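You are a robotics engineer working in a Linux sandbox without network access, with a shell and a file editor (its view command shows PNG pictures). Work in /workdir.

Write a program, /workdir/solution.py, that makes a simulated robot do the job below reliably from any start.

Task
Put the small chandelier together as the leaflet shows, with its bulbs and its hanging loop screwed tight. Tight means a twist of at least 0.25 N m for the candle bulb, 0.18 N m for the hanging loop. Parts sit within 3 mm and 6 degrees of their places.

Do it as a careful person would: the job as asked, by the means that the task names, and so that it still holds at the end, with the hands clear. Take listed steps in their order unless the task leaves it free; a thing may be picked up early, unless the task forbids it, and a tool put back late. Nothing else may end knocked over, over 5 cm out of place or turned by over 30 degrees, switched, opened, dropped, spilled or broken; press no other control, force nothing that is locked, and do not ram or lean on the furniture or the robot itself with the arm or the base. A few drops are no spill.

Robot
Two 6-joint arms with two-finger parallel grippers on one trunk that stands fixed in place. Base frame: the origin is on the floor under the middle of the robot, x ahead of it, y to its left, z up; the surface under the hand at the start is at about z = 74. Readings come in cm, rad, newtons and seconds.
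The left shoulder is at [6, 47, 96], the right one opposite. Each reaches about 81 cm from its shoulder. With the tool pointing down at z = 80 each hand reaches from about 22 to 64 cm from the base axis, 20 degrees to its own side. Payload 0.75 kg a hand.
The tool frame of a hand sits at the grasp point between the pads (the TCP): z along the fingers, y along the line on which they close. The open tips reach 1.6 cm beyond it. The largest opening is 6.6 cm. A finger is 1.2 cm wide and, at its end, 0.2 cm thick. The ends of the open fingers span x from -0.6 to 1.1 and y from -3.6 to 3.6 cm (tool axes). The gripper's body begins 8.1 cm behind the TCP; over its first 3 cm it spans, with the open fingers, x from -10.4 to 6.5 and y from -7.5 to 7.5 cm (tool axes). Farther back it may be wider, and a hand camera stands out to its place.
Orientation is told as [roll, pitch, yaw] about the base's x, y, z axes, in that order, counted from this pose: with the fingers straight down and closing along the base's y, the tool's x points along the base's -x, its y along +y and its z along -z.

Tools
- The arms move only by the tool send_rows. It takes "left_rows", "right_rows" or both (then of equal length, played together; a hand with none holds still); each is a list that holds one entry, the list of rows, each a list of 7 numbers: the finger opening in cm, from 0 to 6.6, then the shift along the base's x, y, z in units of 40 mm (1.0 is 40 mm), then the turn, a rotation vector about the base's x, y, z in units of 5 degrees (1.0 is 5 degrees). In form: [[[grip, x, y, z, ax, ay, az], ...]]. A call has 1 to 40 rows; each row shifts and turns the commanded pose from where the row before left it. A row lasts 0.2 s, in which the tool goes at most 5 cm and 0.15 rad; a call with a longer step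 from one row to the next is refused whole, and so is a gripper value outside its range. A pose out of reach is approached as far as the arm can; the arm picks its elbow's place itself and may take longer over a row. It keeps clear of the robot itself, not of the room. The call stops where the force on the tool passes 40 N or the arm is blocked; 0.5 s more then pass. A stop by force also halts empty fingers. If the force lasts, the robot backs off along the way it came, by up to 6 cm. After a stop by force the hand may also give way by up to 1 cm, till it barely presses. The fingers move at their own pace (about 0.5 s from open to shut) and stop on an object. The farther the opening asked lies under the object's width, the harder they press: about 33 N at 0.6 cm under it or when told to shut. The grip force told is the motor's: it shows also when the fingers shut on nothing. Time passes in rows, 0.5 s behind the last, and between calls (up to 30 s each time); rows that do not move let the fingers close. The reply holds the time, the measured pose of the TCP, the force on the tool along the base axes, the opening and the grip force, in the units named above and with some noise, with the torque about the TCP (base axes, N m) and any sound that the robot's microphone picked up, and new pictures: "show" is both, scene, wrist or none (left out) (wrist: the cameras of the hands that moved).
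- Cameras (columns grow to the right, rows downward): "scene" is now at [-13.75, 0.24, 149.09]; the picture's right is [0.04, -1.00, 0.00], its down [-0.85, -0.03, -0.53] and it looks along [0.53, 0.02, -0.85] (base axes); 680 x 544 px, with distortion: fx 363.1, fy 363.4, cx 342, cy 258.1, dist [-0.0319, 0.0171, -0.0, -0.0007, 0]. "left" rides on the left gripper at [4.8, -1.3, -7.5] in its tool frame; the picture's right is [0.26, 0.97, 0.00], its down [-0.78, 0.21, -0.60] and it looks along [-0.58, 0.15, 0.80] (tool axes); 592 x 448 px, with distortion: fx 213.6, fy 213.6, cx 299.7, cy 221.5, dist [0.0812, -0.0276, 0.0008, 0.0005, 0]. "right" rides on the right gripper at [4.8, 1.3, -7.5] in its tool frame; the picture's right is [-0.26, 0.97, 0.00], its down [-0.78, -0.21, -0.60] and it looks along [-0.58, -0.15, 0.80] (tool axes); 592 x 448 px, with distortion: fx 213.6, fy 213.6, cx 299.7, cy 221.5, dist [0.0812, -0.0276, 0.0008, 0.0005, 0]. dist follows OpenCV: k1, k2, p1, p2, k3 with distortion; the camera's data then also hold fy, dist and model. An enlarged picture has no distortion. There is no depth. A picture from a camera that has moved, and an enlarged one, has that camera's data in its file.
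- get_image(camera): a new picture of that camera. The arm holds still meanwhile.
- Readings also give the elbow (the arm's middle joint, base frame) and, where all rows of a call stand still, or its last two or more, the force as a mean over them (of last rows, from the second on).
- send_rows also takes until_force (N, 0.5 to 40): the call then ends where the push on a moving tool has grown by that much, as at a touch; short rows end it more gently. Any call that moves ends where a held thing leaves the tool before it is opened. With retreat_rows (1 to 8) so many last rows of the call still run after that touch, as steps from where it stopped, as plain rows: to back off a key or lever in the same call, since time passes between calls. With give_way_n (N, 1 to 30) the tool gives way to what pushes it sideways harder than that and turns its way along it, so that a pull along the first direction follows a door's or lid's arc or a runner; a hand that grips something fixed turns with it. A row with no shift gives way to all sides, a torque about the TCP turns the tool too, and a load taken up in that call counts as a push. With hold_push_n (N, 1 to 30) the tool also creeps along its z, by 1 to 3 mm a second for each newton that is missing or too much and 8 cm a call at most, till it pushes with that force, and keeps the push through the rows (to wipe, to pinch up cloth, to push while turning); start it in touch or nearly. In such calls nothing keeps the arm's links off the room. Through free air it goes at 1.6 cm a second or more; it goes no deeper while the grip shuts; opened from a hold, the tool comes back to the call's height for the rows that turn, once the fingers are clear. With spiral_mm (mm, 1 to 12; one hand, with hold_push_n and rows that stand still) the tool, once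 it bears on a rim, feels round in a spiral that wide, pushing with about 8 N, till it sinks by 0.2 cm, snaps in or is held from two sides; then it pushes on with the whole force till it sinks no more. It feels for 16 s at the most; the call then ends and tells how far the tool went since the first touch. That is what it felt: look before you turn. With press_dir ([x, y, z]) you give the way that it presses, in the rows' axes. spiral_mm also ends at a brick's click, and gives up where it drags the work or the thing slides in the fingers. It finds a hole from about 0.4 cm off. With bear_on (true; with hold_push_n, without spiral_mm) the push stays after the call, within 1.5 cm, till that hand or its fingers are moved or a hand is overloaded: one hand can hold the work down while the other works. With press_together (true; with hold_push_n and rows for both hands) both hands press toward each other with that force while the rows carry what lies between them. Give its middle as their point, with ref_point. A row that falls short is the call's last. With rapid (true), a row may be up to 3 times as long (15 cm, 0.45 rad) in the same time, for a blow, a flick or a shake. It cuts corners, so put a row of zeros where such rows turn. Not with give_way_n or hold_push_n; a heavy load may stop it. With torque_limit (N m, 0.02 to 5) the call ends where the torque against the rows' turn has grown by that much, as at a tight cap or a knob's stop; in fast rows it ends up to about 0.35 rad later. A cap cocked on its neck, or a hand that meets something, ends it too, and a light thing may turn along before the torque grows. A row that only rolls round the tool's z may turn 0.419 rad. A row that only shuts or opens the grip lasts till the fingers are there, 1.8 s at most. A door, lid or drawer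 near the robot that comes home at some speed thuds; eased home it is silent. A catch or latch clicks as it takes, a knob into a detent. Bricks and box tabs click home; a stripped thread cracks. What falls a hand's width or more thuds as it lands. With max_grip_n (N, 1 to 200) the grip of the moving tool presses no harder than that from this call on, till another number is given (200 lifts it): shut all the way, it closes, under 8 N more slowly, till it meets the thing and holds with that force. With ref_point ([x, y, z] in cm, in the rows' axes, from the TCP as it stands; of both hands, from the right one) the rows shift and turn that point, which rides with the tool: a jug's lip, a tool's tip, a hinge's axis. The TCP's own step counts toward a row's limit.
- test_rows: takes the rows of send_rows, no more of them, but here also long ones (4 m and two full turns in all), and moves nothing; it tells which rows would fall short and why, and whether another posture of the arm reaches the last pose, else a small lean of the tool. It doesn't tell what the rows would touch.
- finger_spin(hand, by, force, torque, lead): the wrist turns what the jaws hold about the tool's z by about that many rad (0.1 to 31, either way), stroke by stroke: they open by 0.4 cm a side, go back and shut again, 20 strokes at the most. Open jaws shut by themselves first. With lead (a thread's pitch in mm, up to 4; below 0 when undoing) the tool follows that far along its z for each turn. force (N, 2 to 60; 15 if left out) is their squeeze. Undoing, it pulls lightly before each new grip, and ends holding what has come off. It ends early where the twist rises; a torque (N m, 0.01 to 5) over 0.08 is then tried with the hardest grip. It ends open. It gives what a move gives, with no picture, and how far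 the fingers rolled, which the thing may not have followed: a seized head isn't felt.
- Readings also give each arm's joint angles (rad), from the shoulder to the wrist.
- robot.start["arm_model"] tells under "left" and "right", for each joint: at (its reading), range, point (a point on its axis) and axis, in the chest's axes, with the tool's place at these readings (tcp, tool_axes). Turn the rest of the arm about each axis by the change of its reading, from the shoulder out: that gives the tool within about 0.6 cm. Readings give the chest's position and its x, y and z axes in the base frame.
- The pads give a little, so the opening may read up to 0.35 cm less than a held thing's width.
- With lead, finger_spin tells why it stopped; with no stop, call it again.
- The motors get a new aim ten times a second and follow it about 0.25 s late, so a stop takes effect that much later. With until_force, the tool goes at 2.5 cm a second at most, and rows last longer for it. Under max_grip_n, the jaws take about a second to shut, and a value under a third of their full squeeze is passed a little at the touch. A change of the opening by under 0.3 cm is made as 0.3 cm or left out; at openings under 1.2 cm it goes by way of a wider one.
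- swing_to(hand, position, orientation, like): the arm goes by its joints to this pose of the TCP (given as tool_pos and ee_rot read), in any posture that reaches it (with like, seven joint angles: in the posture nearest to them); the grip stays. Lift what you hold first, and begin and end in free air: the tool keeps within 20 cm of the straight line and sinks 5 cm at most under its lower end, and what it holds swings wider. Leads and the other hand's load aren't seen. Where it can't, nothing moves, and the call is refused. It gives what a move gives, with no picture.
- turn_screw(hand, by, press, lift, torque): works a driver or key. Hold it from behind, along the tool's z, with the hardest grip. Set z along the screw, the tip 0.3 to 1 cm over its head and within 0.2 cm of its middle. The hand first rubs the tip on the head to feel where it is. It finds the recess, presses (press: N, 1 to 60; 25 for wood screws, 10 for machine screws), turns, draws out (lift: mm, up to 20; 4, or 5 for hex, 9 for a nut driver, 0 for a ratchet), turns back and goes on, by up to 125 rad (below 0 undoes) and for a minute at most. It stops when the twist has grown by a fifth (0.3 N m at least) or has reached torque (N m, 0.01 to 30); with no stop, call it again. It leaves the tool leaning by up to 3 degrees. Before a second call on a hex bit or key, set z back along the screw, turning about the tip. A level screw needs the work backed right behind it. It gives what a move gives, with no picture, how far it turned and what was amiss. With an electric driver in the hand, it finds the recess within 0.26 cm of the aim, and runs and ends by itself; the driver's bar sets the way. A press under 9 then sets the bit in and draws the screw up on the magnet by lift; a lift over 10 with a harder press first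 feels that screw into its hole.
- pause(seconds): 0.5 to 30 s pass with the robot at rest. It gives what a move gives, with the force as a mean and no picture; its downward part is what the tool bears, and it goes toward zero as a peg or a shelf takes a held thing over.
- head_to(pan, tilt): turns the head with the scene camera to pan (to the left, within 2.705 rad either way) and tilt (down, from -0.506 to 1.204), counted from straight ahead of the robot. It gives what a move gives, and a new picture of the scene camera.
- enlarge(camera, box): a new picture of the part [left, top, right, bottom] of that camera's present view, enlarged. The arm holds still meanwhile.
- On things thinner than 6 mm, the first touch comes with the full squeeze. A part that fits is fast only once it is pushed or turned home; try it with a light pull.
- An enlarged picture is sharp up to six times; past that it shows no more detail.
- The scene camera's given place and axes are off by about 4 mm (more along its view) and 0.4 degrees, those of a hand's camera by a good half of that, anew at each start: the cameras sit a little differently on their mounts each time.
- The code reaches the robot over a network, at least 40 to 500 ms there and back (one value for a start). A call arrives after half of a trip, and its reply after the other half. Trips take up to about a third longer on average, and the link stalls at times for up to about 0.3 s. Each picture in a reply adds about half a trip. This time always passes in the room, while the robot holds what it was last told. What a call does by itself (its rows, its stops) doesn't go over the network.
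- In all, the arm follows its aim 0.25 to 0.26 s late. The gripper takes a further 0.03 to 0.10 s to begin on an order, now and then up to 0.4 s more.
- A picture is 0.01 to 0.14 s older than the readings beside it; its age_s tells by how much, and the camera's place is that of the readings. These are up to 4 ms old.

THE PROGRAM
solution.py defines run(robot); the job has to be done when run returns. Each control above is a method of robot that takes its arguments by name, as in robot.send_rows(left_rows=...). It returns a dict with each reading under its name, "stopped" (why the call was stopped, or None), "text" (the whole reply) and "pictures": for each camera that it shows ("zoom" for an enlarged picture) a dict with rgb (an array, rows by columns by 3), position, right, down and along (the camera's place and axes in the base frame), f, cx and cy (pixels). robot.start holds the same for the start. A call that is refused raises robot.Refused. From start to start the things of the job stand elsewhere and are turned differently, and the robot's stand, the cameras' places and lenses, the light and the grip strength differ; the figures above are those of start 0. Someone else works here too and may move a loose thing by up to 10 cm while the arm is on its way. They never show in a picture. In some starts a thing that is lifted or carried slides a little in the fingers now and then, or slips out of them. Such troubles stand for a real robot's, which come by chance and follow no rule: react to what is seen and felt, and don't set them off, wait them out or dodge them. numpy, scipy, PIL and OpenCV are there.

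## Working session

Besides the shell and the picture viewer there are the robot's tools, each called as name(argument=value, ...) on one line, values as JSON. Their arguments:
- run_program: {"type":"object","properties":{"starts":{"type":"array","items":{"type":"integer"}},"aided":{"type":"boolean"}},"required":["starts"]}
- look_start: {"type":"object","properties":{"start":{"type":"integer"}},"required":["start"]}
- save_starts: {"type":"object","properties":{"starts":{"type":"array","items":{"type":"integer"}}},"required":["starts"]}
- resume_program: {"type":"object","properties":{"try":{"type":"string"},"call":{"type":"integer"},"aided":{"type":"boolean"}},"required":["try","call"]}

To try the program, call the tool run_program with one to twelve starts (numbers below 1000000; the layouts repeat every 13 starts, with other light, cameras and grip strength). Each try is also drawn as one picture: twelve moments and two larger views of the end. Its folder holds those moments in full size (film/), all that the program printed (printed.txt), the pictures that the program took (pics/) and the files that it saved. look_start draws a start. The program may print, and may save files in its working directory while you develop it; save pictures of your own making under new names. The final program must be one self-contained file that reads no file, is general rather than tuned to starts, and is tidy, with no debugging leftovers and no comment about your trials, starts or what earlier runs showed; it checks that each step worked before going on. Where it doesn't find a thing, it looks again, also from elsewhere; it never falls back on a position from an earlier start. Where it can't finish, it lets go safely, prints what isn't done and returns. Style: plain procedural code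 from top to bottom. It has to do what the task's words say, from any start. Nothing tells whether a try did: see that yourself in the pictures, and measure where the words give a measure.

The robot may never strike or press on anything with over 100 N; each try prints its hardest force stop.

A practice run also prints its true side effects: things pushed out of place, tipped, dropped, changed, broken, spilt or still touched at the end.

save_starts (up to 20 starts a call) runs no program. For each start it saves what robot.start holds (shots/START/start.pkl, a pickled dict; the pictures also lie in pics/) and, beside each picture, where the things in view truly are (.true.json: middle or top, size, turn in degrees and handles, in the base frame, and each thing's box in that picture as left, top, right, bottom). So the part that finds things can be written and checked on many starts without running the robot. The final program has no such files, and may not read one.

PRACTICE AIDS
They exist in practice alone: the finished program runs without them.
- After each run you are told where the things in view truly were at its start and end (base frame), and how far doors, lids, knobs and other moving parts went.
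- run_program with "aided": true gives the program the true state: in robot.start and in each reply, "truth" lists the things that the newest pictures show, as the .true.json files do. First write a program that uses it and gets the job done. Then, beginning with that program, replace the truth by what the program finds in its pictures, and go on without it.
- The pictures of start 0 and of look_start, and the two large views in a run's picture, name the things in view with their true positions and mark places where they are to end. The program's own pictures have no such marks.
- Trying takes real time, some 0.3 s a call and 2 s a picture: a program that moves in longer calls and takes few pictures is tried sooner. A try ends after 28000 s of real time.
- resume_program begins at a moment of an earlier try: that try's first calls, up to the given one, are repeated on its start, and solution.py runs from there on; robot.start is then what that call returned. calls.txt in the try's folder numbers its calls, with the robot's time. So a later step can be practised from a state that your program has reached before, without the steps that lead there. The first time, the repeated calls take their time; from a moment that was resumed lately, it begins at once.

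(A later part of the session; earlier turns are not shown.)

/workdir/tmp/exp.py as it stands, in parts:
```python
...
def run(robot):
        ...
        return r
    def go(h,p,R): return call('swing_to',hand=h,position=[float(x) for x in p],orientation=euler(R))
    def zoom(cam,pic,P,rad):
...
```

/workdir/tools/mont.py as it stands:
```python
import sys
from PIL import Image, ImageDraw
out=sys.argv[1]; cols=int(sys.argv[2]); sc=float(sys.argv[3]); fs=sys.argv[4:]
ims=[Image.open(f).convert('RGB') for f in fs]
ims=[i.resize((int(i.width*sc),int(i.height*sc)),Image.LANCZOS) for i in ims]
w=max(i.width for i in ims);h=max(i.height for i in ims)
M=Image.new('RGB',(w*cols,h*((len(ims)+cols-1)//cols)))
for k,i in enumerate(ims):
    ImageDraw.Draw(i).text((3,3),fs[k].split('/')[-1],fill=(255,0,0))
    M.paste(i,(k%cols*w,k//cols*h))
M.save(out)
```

View /workdir/tmp/a.png

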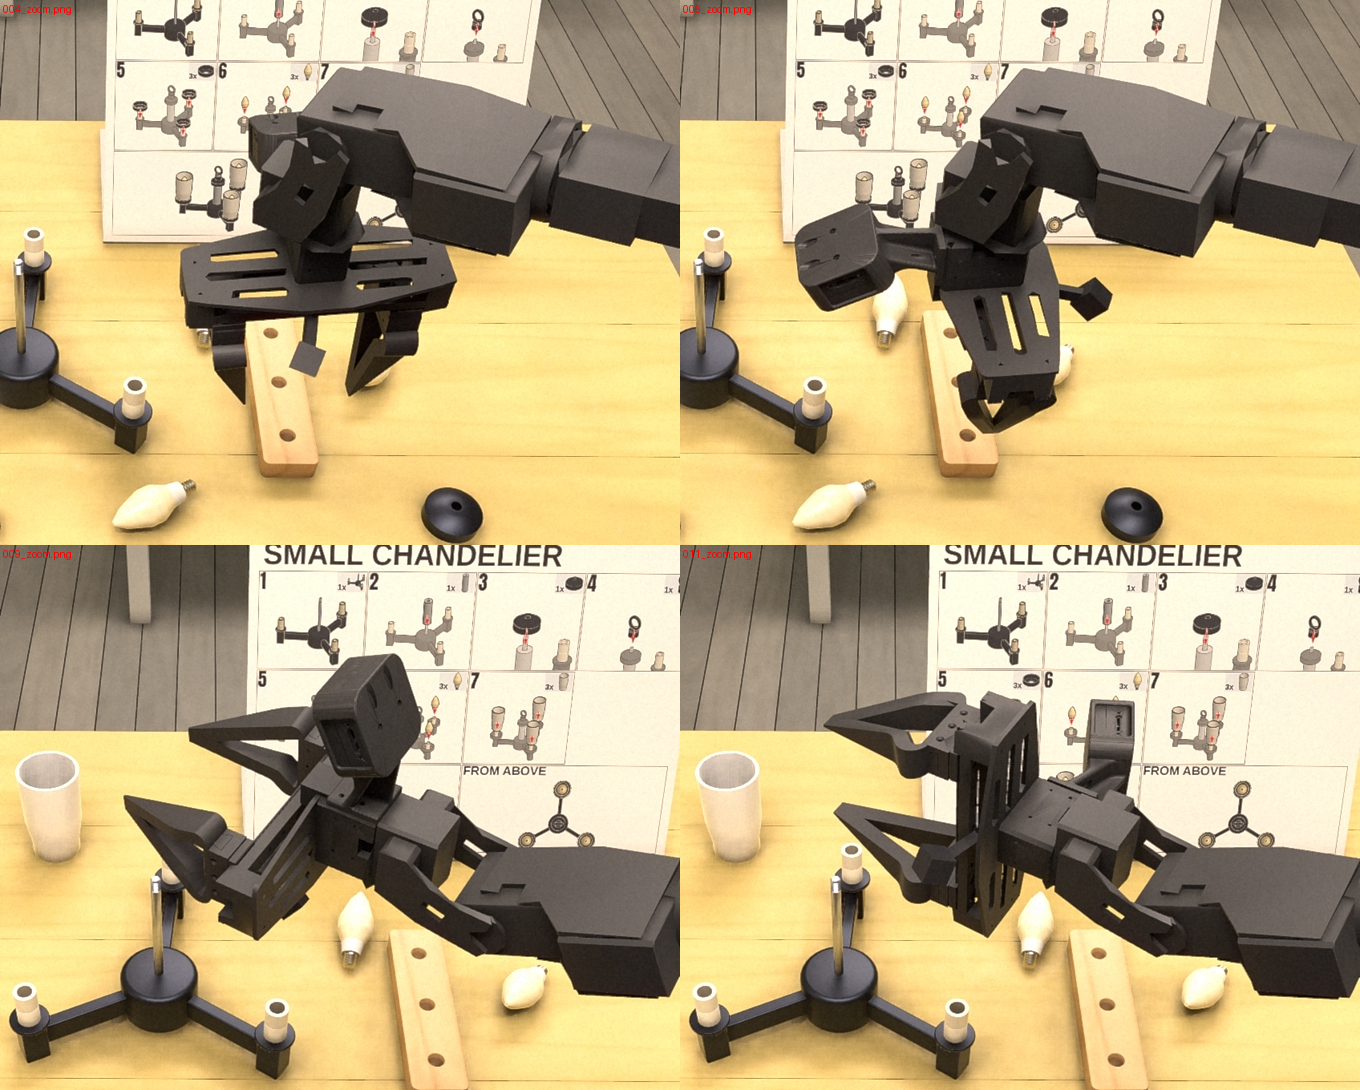

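View /workdir/tmp/b.png

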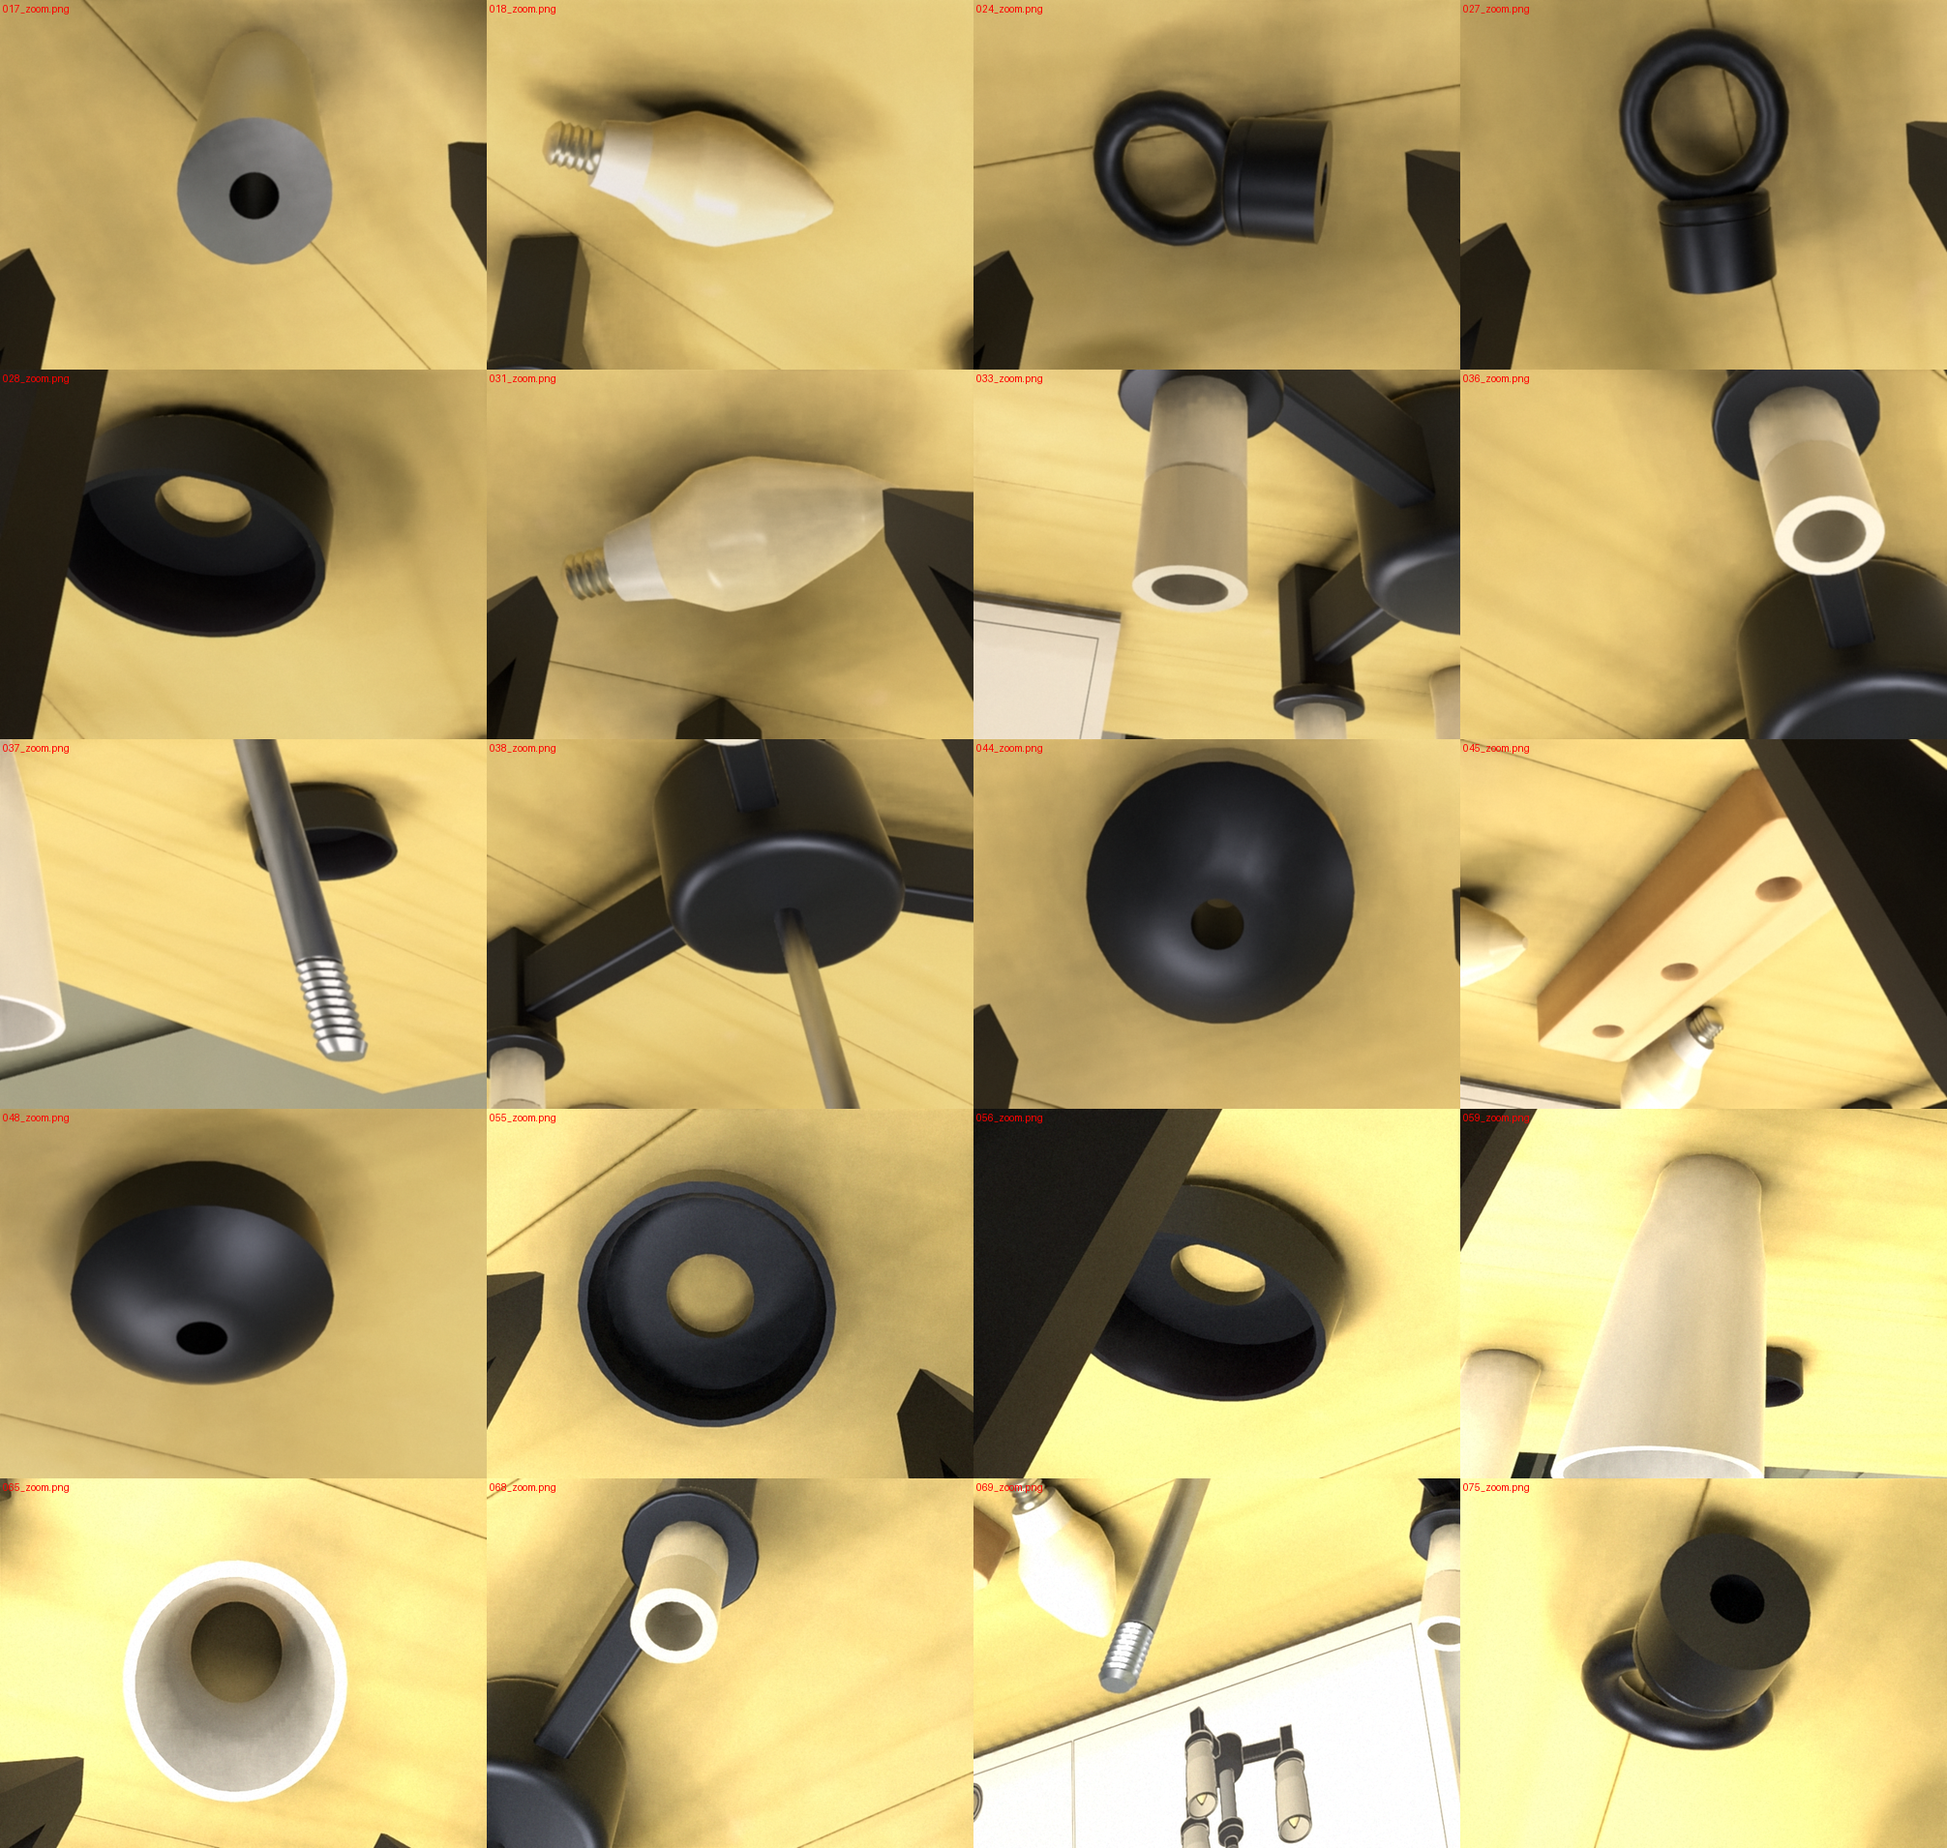

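```bash
cd /workdir
cat > src/a_base.py <<'E'
import cv2
import numpy as np
from scipy.spatial import ConvexHull
from scipy.spatial.transform import Rotation

TABLE = 74.0
HANDS = ("left", "right")
SIDE = {"left": 1.0, "right": -1.0}
OTHER = {"left": "right", "right": "left"}
UP = np.array([0.0, 0.0, 1.0])
DOWN = np.diag([-1.0, 1.0, -1.0])
DEG = np.pi / 180


# ---------------------------------------------------------------- poses

def rx(a):
    c, s = np.cos(a), np.sin(a)
    return np.array([[1.0, 0, 0], [0, c, -s], [0, s, c]])


def ry(a):
    c, s = np.cos(a), np.sin(a)
    return np.array([[c, 0, s], [0, 1.0, 0], [-s, 0, c]])


def rz(a):
    c, s = np.cos(a), np.sin(a)
    return np.array([[c, -s, 0], [s, c, 0], [0, 0, 1.0]])


def turn(vector):
    return cv2.Rodrigues(np.array(vector, float))[0]


def turn_vector(R):
    return Rotation.from_matrix(R).as_rotvec()


def pose(p=(0, 0, 0), R=None):
    T = np.eye(4)
    T[:3, 3] = p
    if R is not None:
        T[:3, :3] = R
    return T


def inverse(T):
    return pose(-T[:3, 3] @ T[:3, :3], T[:3, :3].T)


def apply(T, points):
    return np.asarray(points, float) @ T[:3, :3].T + T[:3, 3]


def shifted(T, by):
    return pose(T[:3, 3] + by, T[:3, :3])


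def nudge(d):
    return pose(d[:3], turn(d[3:]))


def gap(A, B):
    """The shift and turn, in A's axes, that lead from pose A to pose B."""
    D = inverse(A) @ B
    return np.r_[D[:3, 3], turn_vector(D[:3, :3])]


def norm(v):
    return np.linalg.norm(v, axis=-1)


def unit(v):
    return v / np.maximum(norm(v), 1e-9)[..., None]


def wrap(a):
    return (a + np.pi) % (2 * np.pi) - np.pi


def heading(v):
    return np.arctan2(v[1], v[0])
E
cat > src/b_shapes.py <<'E'


# ---------------------------------------------------------------- shapes of the parts (cm)

def lathe(profile, colour, T=None, drawn=True):
    """A turned solid; its (radius, height) outline runs counterclockwise."""
    a = np.array(profile, float)
    b = np.roll(a, -1, 0)
    normal = unit(np.c_[b[:, 1] - a[:, 1], a[:, 0] - b[:, 0]])
    middle = np.array([0, 0, (a[:, 1].min() + a[:, 1].max()) / 2])
    return dict(a=a, b=b, normal=normal, T=pose() if T is None else T, colour=colour, drawn=drawn,
                middle=middle, radius=np.hypot(a[:, 0], a[:, 1] - middle[2]).max())


def convex(corners, colour, T=None, drawn=True):
    """A convex solid with flat faces."""
    corners = np.array(corners, float)
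    hull = ConvexHull(corners)
    edges = []
    for i, neighbours in enumerate(hull.neighbors):
        for j in neighbours[neighbours > i]:
            if hull.equations[i, :3] @ hull.equations[j, :3] < 0.9999:
                ends = np.intersect1d(hull.simplices[i], hull.simplices[j])
                edges.append([*corners[ends], hull.equations[i, :3], hull.equations[j, :3]])
    middle = (corners.min(0) + corners.max(0)) / 2
    return dict(planes=np.unique(hull.equations.round(6), axis=0), edges=np.array(edges), corners=corners,
                T=pose() if T is None else T, colour=colour, drawn=drawn,
                middle=middle, radius=norm(corners - middle).max())


def box(xs, ys, zs, colour, T=None, drawn=True):
    return convex([(x, y, z) for x in xs for y in ys for z in zs], colour, T, drawn)


def tube(inner, outer, low, high, colour, T=None, drawn=True):
    return lathe([(inner, low), (outer, low), (outer, high), (inner, high)], colour, T, drawn)
E
cat > src/c_edges.py <<'E'


# ---------------------------------------------------------------- what a camera should see

def lathe_edges(s, eye, step):
    """Points, tangents and outward directions on the outline and the creases of a turned solid."""
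    a, b, n = s["a"], s["b"], s["normal"]
    far, side = np.hypot(eye[0], eye[1]) + 1e-9, heading(eye)
    found = []
    for i, (r, z) in enumerate(a):
        m = n[i - 1]
        if r > 0.05:
            count = int(np.clip(2 * np.pi * r / step, 8, 120))
            t = (np.arange(count) + 0.37 * i) * 2 * np.pi / count
            sight = np.c_[far * np.cos(t) - r, np.full(count, eye[2] - z)]
            before, after = sight @ m > 0, sight @ n[i] > 0
            bulging = m[0] * n[i, 1] - m[1] * n[i, 0] > 0
            t = side + t[((before != after) & bulging) | (before & after & (m @ n[i] < 0.6))]
            c, sn, out = np.cos(t), np.sin(t), unit(m + n[i])
            found.append(np.c_[r * c, r * sn, z + 0 * t, -sn, c, 0 * t, out[0] * c, out[0] * sn, out[1] + 0 * t])
        if abs(n[i, 0]) > 1e-6 and max(r, b[i, 0]) > 0.05:
            k = (n[i, 0] * r - n[i, 1] * (eye[2] - z)) / (n[i, 0] * far)
            count = int(min(norm(b[i] - a[i]) / step + 0.5, 40))
            if abs(k) < 1 and count:
                p = a[i] + np.outer((np.arange(count) + 0.5) / count, b[i] - a[i])
                for t in (side + np.arccos(k), side - np.arccos(k)):
                    plane = np.array([[np.cos(t), np.sin(t), 0], [0, 0, 1]])
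                    rest = np.r_[unit(b[i] - a[i]) @ plane, n[i] @ plane]
                    found.append(np.c_[p @ plane, np.tile(rest, (count, 1))])
    return found


def convex_edges(s, eye, step):
    found = []
    for a, b, m, n in s["edges"]:
        before, after = (eye - a) @ m > 0, (eye - a) @ n > 0
        count = int(min(norm(b - a) / step + 0.5, 40))
        if count and (before != after or (before and m @ n < 0.6 and s["colour"] != "black")):
            p = a + np.outer((np.arange(count) + 0.5) / count, b - a)
            found.append(np.c_[p, np.tile(np.r_[unit(b - a), unit(m + n)], (count, 1))])
    return found


def first_hit(s, eye, rays):
    """For rays from the eye, in the solid's axes: the multiple of each ray at which it meets the solid."""
    with np.errstate(all="ignore"):
        if "planes" in s:
            slope = rays @ s["planes"][:, :3].T + 1e-12
            t = -(s["planes"][:, :3] @ eye + s["planes"][:, 3]) / slope
            enter = np.where(slope < 0, t, -np.inf).max(1)
            leave = np.where(slope > 0, t, np.inf).min(1)
            return np.where((enter < leave) & (enter > 0), enter, np.inf)
        a, b, (nr, nz) = s["a"], s["b"], s["normal"].T
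        level, climb = nr * a[:, 0] + nz * (a[:, 1] - eye[2]), -rays[:, 2:] * nz
        dd, de, ee = (rays[:, :2] ** 2).sum(1)[:, None], (rays[:, :2] @ eye[:2])[:, None], eye[:2] @ eye[:2]
        A, B, C = nr ** 2 * dd - climb ** 2, nr ** 2 * de - level * climb, nr ** 2 * ee - level ** 2
        root = np.sqrt(np.where(np.abs(nr) < 1e-6, 0, B * B - A * C))
        best = np.full(len(rays), np.inf)
        for t in ((-B - root) / A, (-B + root) / A):
            r, z = np.sqrt(dd * t * t + 2 * de * t + ee) - a[:, 0], eye[2] + t * rays[:, 2:] - a[:, 1]
            along = z * nr - r * nz
            on = (t > 0) & (np.abs(r * nr + z * nz) < 1e-3) & (along >= 0) & (along <= norm(b - a))
            best = np.minimum(best, np.where(on, t, np.inf).min(1))
        return best


def cast(solids, eye, rays):
    """The nearest hit of each ray among placed solids, and which solid it is (-1 for none)."""
    best, which = np.full(len(rays), np.inf), np.full(len(rays), -1)
    ways = unit(rays)
    for k, (s, T) in enumerate(solids):
        to = apply(T, s["middle"]) - eye
        near = np.flatnonzero(to @ to - np.maximum(ways @ to, 0) ** 2 < s["radius"] ** 2)
        if len(near):
            t = first_hit(s, (eye - T[:3, 3]) @ T[:3, :3], rays[near] @ T[:3, :3])
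            closer = t < best[near]
            best[near[closer]], which[near[closer]] = t[closer], k
    return best, which


def node(T, spread=None, parent=None, shape=(), **more):
    """Something with a pose in its parent's axes; spread is its uncertainty along and about its own axes."""
    return dict(T=T, spread=spread, parent=parent, shape=shape, **more)


def where(n):
    return n["T"] if n["parent"] is None else where(n["parent"]) @ n["T"]


def lineage(n):
    return [] if n is None else [n] + lineage(n["parent"])


def among(n, nodes):
    return any(n is m for m in nodes)


def solids_of(nodes):
    return [(s, T @ s["T"]) for n in nodes for T in [where(n)] for s in n["shape"]]


def spread(shift, angle, R=None):
    """An uncertainty (cm, degrees) as a matrix root; with R it is meant along the base's axes."""
    S = np.diag(np.r_[np.ones(3) * shift, np.ones(3) * angle * DEG])
    return S if R is None else np.kron(np.eye(2), R[:3, :3].T) @ S


def project(view, points):
    p = apply(inverse(where(view["eye"])), points)
    return p[..., :2] / np.maximum(p[..., 2:], 1e-3) * view["f"] + view["c"]


def sight_lines(view, pixels):
    E = where(view["eye"])
    return E[:3, 3], np.c_[(pixels - view["c"]) / view["f"], np.ones(len(pixels))] @ E[:3, :3].T


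def inside(view, pixels, margin=3):
    return ((pixels > margin) & (pixels < view["size"] - 1 - margin)).all(-1)


def expected_edges(view, thing, solids, spacing=5.0):
    """Points and tangents, in the thing's axes, of its edges that this view shows unhidden."""
    eye, W = where(view["eye"])[:3, 3], where(thing)
    found = [np.zeros((0, 9))]
    for s in thing["shape"]:
        if s["drawn"]:
            T = W @ s["T"]
            local = (eye - T[:3, 3]) @ T[:3, :3]
            step = spacing * norm(local - s["middle"]) / view["f"]
            for e in (convex_edges if "planes" in s else lathe_edges)(s, local, step):
                found.append((e.reshape(-1, 3) @ T[:3, :3].T).reshape(-1, 9) + np.r_[T[:3, 3], np.zeros(6)])
    e = np.vstack(found)
    e = e[inside(view, project(view, e[:, :3]))]
    e = e[cast(solids, eye, e[:, :3] + 0.03 * e[:, 6:] - eye)[0] > 1]
    return apply(inverse(W), e[:, :3]), e[:, 3:6] @ W[:3, :3]


def edge_pixels(view, thing, points, tangents):
    W = where(thing)
    u = project(view, apply(W, points))
    along = unit(project(view, apply(W, points + 0.01 * tangents)) - u)
    return u, np.c_[-along[:, 1], along[:, 0]]


def pixel_slopes(view, thing, points, free):
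    """How the pixels of the thing's points move with each free node's pose, in units of its spread."""
    E, X = where(view["eye"]), apply(where(thing), points)
    p = apply(inverse(E), X)
    g = (E[:3, :2].T - (p[:, :2] / p[:, 2:])[:, :, None] * E[:3, 2]) * (view["f"] / p[:, 2])[:, None, None]
    J = np.zeros((len(X), 2, 6 * len(free)))
    for k, n in enumerate(free):
        sign = among(n, lineage(thing)) - among(n, lineage(view["eye"]))
        if sign:
            N = where(n)
            lever = np.cross((X - N[:3, 3])[:, None], g)
            J[:, :, 6 * k:6 * k + 6] = sign * np.concatenate([g @ N[:3, :3], lever @ N[:3, :3]], 2) @ n["spread"]
    return J


# ---------------------------------------------------------------- fitting shapes to pictures

def make_view(picture, eye):
    rgb, f, c = np.asarray(picture["rgb"], np.uint8), picture["f"], np.array([picture["cx"], picture["cy"]])
    if picture.get("dist") is not None:
        K = np.array([[f, 0, c[0]], [0, picture.get("fy", f), c[1]], [0, 0, 1]])
        plain = np.array([[f, 0, c[0]], [0, f, c[1]], [0, 0, 1]])
        maps = cv2.initUndistortRectifyMap(K, np.array(picture["dist"], float), None, plain, rgb.shape[1::-1], cv2.CV_32F)
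        rgb = cv2.remap(rgb, *maps, cv2.INTER_CUBIC, borderMode=cv2.BORDER_REPLICATE)
    r, g, b = np.moveaxis(np.sqrt(rgb.astype(np.float32) + 25) * 24, 2, 0)
    tones = np.dstack([(r + g + b) / 3, 1.3 * (b - (r + g) / 2), r - g])
    return dict(rgb=rgb, tones=cv2.GaussianBlur(tones, (0, 0), 0.8), f=f, c=c, size=np.array(rgb.shape[1::-1]),
                eye=eye, fields={})


def edge_field(view, scale):
    """Edge directions at a scale in pixels, as complex numbers of twice their angle and of size up to 1."""
    if scale not in view["fields"]:
        shrink = max(1, scale // 2)
        small = cv2.resize(view["tones"], None, fx=1 / shrink, fy=1 / shrink, interpolation=cv2.INTER_AREA)
        small = cv2.GaussianBlur(small, (0, 0), 0.7)
        gx, gy = cv2.Scharr(small, -1, 1, 0) / 32, cv2.Scharr(small, -1, 0, 1) / 32
        xx, xy, yy = (gx * gx).sum(2), (gx * gy).sum(2), (gy * gy).sum(2)
        field = np.dstack([xx - yy, 2 * xy]) / (xx + yy + 25)[..., None]
        field = cv2.GaussianBlur(field, (0, 0), 0.6 * scale / shrink)
        view["fields"][scale] = (np.pad(field[..., 0] + 1j * field[..., 1], 1), shrink)
    return view["fields"][scale]


def edge_match(view, scale, pixels, normals):
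    field, shrink = edge_field(view, scale)
    x = np.clip((pixels[..., 0] + 0.5) / shrink + 1, 0, field.shape[1] - 1).astype(int)
    y = np.clip((pixels[..., 1] + 0.5) / shrink + 1, 0, field.shape[0] - 1).astype(int)
    return (field[y, x] * ((normals[:, 0] - 1j * normals[:, 1]) ** 2).astype(np.complex64)).real


def search(moving, views, things, hiding, samples=2500):
    """Move one node, within its spread, to where the things' edges match the pictures best."""
    rng = np.random.default_rng(0)
    solids, sets = solids_of(hiding), []
    for view in views:
        for thing in things:
            if among(moving, lineage(thing)) != among(moving, lineage(view["eye"])):
                points, tangents = expected_edges(view, thing, solids)
                if len(points):
                    sets.append((view, thing, points, tangents))
    if not sets:
        return
    skip = 1 + sum(len(s[2]) for s in sets) // 350
    sets = [(v, *edge_pixels(v, t, p[::skip], d[::skip]), pixel_slopes(v, t, p[::skip], [moving])) for v, t, p, d in sets]
    slopes = np.vstack([s[3].reshape(-1, 6) for s in sets])
    power, axes = np.linalg.eigh(2 * slopes.T @ slopes / len(slopes))
    reach = np.sqrt(np.maximum(power, 1e-9))
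    tries = rng.normal(size=(samples, 6)) * 1.2
    scale = int(2 ** np.clip(np.round(np.log2(reach[-1] / 4 + 1e-9)), 1, 4))
    for scale in (scale, scale, max(scale // 2, 2), max(scale // 4, 2), max(scale // 8, 1)):
        score = sum(edge_match(v, scale, u + (tries @ J.reshape(-1, 6).T).reshape(len(tries), -1, 2), n).sum(1)
                    for v, u, n, J in sets) * 2 / len(slopes) - 0.002 * (tries ** 2).sum(1)
        best = tries[np.argsort(-score)[:25]]
        scatter = rng.normal(size=(samples // 2, 6)) * np.minimum(0.6, scale / reach) @ axes.T
        tries = np.vstack([best, best[rng.integers(0, 25, len(scatter))] + scatter])
    moving["T"] = moving["T"] @ nudge(moving["spread"] @ best[0])


def edge_candidates(view, pixels, normals, reach):
    """Offsets and strengths of the three best edges that cross each normal within reach pixels."""
    steps = np.arange(-reach - 2, reach + 3, dtype=float)
    line = 0
    for aside in (-1.5, 0, 1.5):
        at = (pixels + aside * normals[:, ::-1] * [1, -1])[:, None] + steps[:, None] * normals[:, None]
        line = line + cv2.remap(view["tones"], at.astype(np.float32), None, cv2.INTER_LINEAR,
                                borderMode=cv2.BORDER_REPLICATE) / 3
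    slope = norm(line[:, 2:] - line[:, :-2]) / 2
    a, b, c = slope[:, :-2], slope[:, 1:-1], slope[:, 2:]
    peak = np.where((b >= a) & (b > c) & (b > 2.0) & (b > 0.25 * slope.max(1, keepdims=True)), b, 0)
    offset = steps[2:-2] + 0.5 * (a - c) / np.minimum(a - 2 * b + c, -1e-6)
    order = np.argsort(-peak, 1)[:, :3]
    peak = np.take_along_axis(peak, order, 1)
    return np.where(peak > 0, np.take_along_axis(offset, order, 1), 1e3), peak


def fit(free, views, things, hiding, priors=None, reaches=(6, 3, 2)):
    """Refine the free nodes' poses so that the things' edges fall on those in the pictures.

    Notes on each thing how many edge points were in sight and which share of them was found.
    Returns the remaining covariance of the poses.
    """
    priors = priors or [n["T"] for n in free]
    size = 6 * len(free)
    H = np.eye(size)
    for reach in reaches:
        solids, sets = solids_of(hiding), []
        for view in views:
            for thing in things:
                points, tangents = expected_edges(view, thing, solids)
                if len(points) > 3:
                    u, n = edge_pixels(view, thing, points, tangents)
                    depth = np.median(norm(apply(where(thing), points) - where(view["eye"])[:3, 3]))
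                    blur = max(1.0, 0.02 * view["f"] / depth)
                    offset, peak = edge_candidates(view, u, n, int(np.ceil(reach * blur)))
                    sets.append((view, thing, points, n, (u * n).sum(1)[:, None] + offset, peak, blur))
        for width in (reach, 0.7 * reach, 0.5 * reach, 0.4 * reach):
            H = np.eye(size)
            pull = np.concatenate([np.zeros(0)] + [np.linalg.solve(n["spread"], gap(n["T"], P)) for n, P in zip(free, priors)])
            for thing in things:
                thing["sighted"], thing["found"] = 0, 0
            for view, thing, points, n, marks, peak, blur in sets:
                miss = (marks - (project(view, apply(where(thing), points)) * n).sum(1)[:, None]) / blur
                trust = peak / (peak + 6) / (1 + (miss / width) ** 2) ** 2
                pick = trust.argmax(1)[:, None]
                miss, trust = np.take_along_axis(miss, pick, 1)[:, 0], np.take_along_axis(trust, pick, 1)[:, 0]
                J = np.einsum("ni,nik->nk", n, pixel_slopes(view, thing, points, free)) / blur
                weight = trust * 2 / (1 + len(points) / 80)
                H += J.T @ (J * weight[:, None])
                pull += J.T @ (weight * miss)
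                thing["sighted"] += len(points)
                thing["found"] += int((np.abs(miss) < 1.2).sum())
            for n, d in zip(free, np.linalg.solve(H, pull).reshape(-1, 6)):
                n["T"] = n["T"] @ nudge(n["spread"] @ d)
    root = np.zeros((size, size))
    for k, n in enumerate(free):
        root[6 * k:6 * k + 6, 6 * k:6 * k + 6] = n["spread"]
    return root @ np.linalg.solve(H, root.T)
E
cat > tools/dev.py <<'E'
import json,glob,pickle,sys,time
from PIL import Image
np.set_printoptions(precision=2,suppress=True,linewidth=200)
def load_pic(path):
    p=json.load(open(path[:-4]+'.json')); p['rgb']=np.array(Image.open(path).convert('RGB')); return p
def cam_pose(p):
    R=np.array([p['right'],p['down'],p['along']]).T
    u,_,v=np.linalg.svd(R)
    return pose(p['position'],u@v)
def overlay(view,things,hiding,text=''):
    im=view['rgb'].copy(); sol=solids_of(hiding)
    for t in things:
        p,d=expected_edges(view,t,sol)
        for u in project(view,apply(where(t),p)): cv2.circle(im,(int(u[0]*16),int(u[1]*16)),12,(255,0,0),-1,cv2.LINE_AA,4)
    cv2.putText(im,text,(4,16),0,0.55,(0,0,255),2)
    return im
def sheet(ims,cols,path,sc=1):
    h=max(i.shape[0] for i in ims); w=max(i.shape[1] for i in ims)
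    M=np.zeros((h*((len(ims)+cols-1)//cols),w*cols,3),np.uint8)
    for k,i in enumerate(ims): M[k//cols*h:k//cols*h+i.shape[0],k%cols*w:k%cols*w+i.shape[1]]=i
    if sc!=1: M=cv2.resize(M,None,fx=sc,fy=sc,interpolation=cv2.INTER_AREA)
    Image.fromarray(M).save(path)
E
cat > tmp/a.py <<'E'
for f in ['src/a_base.py','src/b_shapes.py','src/c_edges.py','tools/dev.py']: exec(open(f).read())
p=load_pic('runs/003_start0/pics/009_zoom.png'); v=make_view(p,node(cam_pose(p)))
def bp(u,z):
    e,r=sight_lines(v,np.array([u],float)); return e+r[0]*(z-e[2])/r[0,2]
def hz(u,x):
    e,r=sight_lines(v,np.array([u],float)); return e+r[0]*(x-e[0])/r[0,0]
a=bp((377,404),74); print(a); x=a[0]+3.3
print('hub top',hz((376,297),x),'rod',hz((369,131),x))
xs=x+11.8*np.cos(np.radians([116,236,-4]))
print([hz(u,x) for u,x in zip([(135,331),(586,361),(398,79)],xs)])
print([hz(u,x) for u,x in zip([(143,379),(582,408),(399,127)],xs)])
p=load_pic('runs/005_start0/pics/043_right.png'); v=make_view(p,node(cam_pose(p)))
p2=load_pic('runs/005_start0/pics/054_left.png'); v2=make_view(p2,node(cam_pose(p2)))
sheet([cv2.resize(x['rgb'],None,fx=1.6,fy=1.6,interpolation=cv2.INTER_CUBIC) for x in (v,v2)],2,'tmp/a.png')
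E
python3 tmp/a.py
```

```text
[48.41  4.17 74.  ]
hub top [51.71  4.19 78.22] rod [51.71  4.16 89.44]
[array([46.54, 14.98, 81.7 ]), array([45.11, -5.66, 81.29]), array([63.48,  3.3 , 81.93])]
[array([46.54, 15.01, 78.23]), array([45.11, -5.63, 77.86]), array([63.48,  3.32, 78.51])]
```

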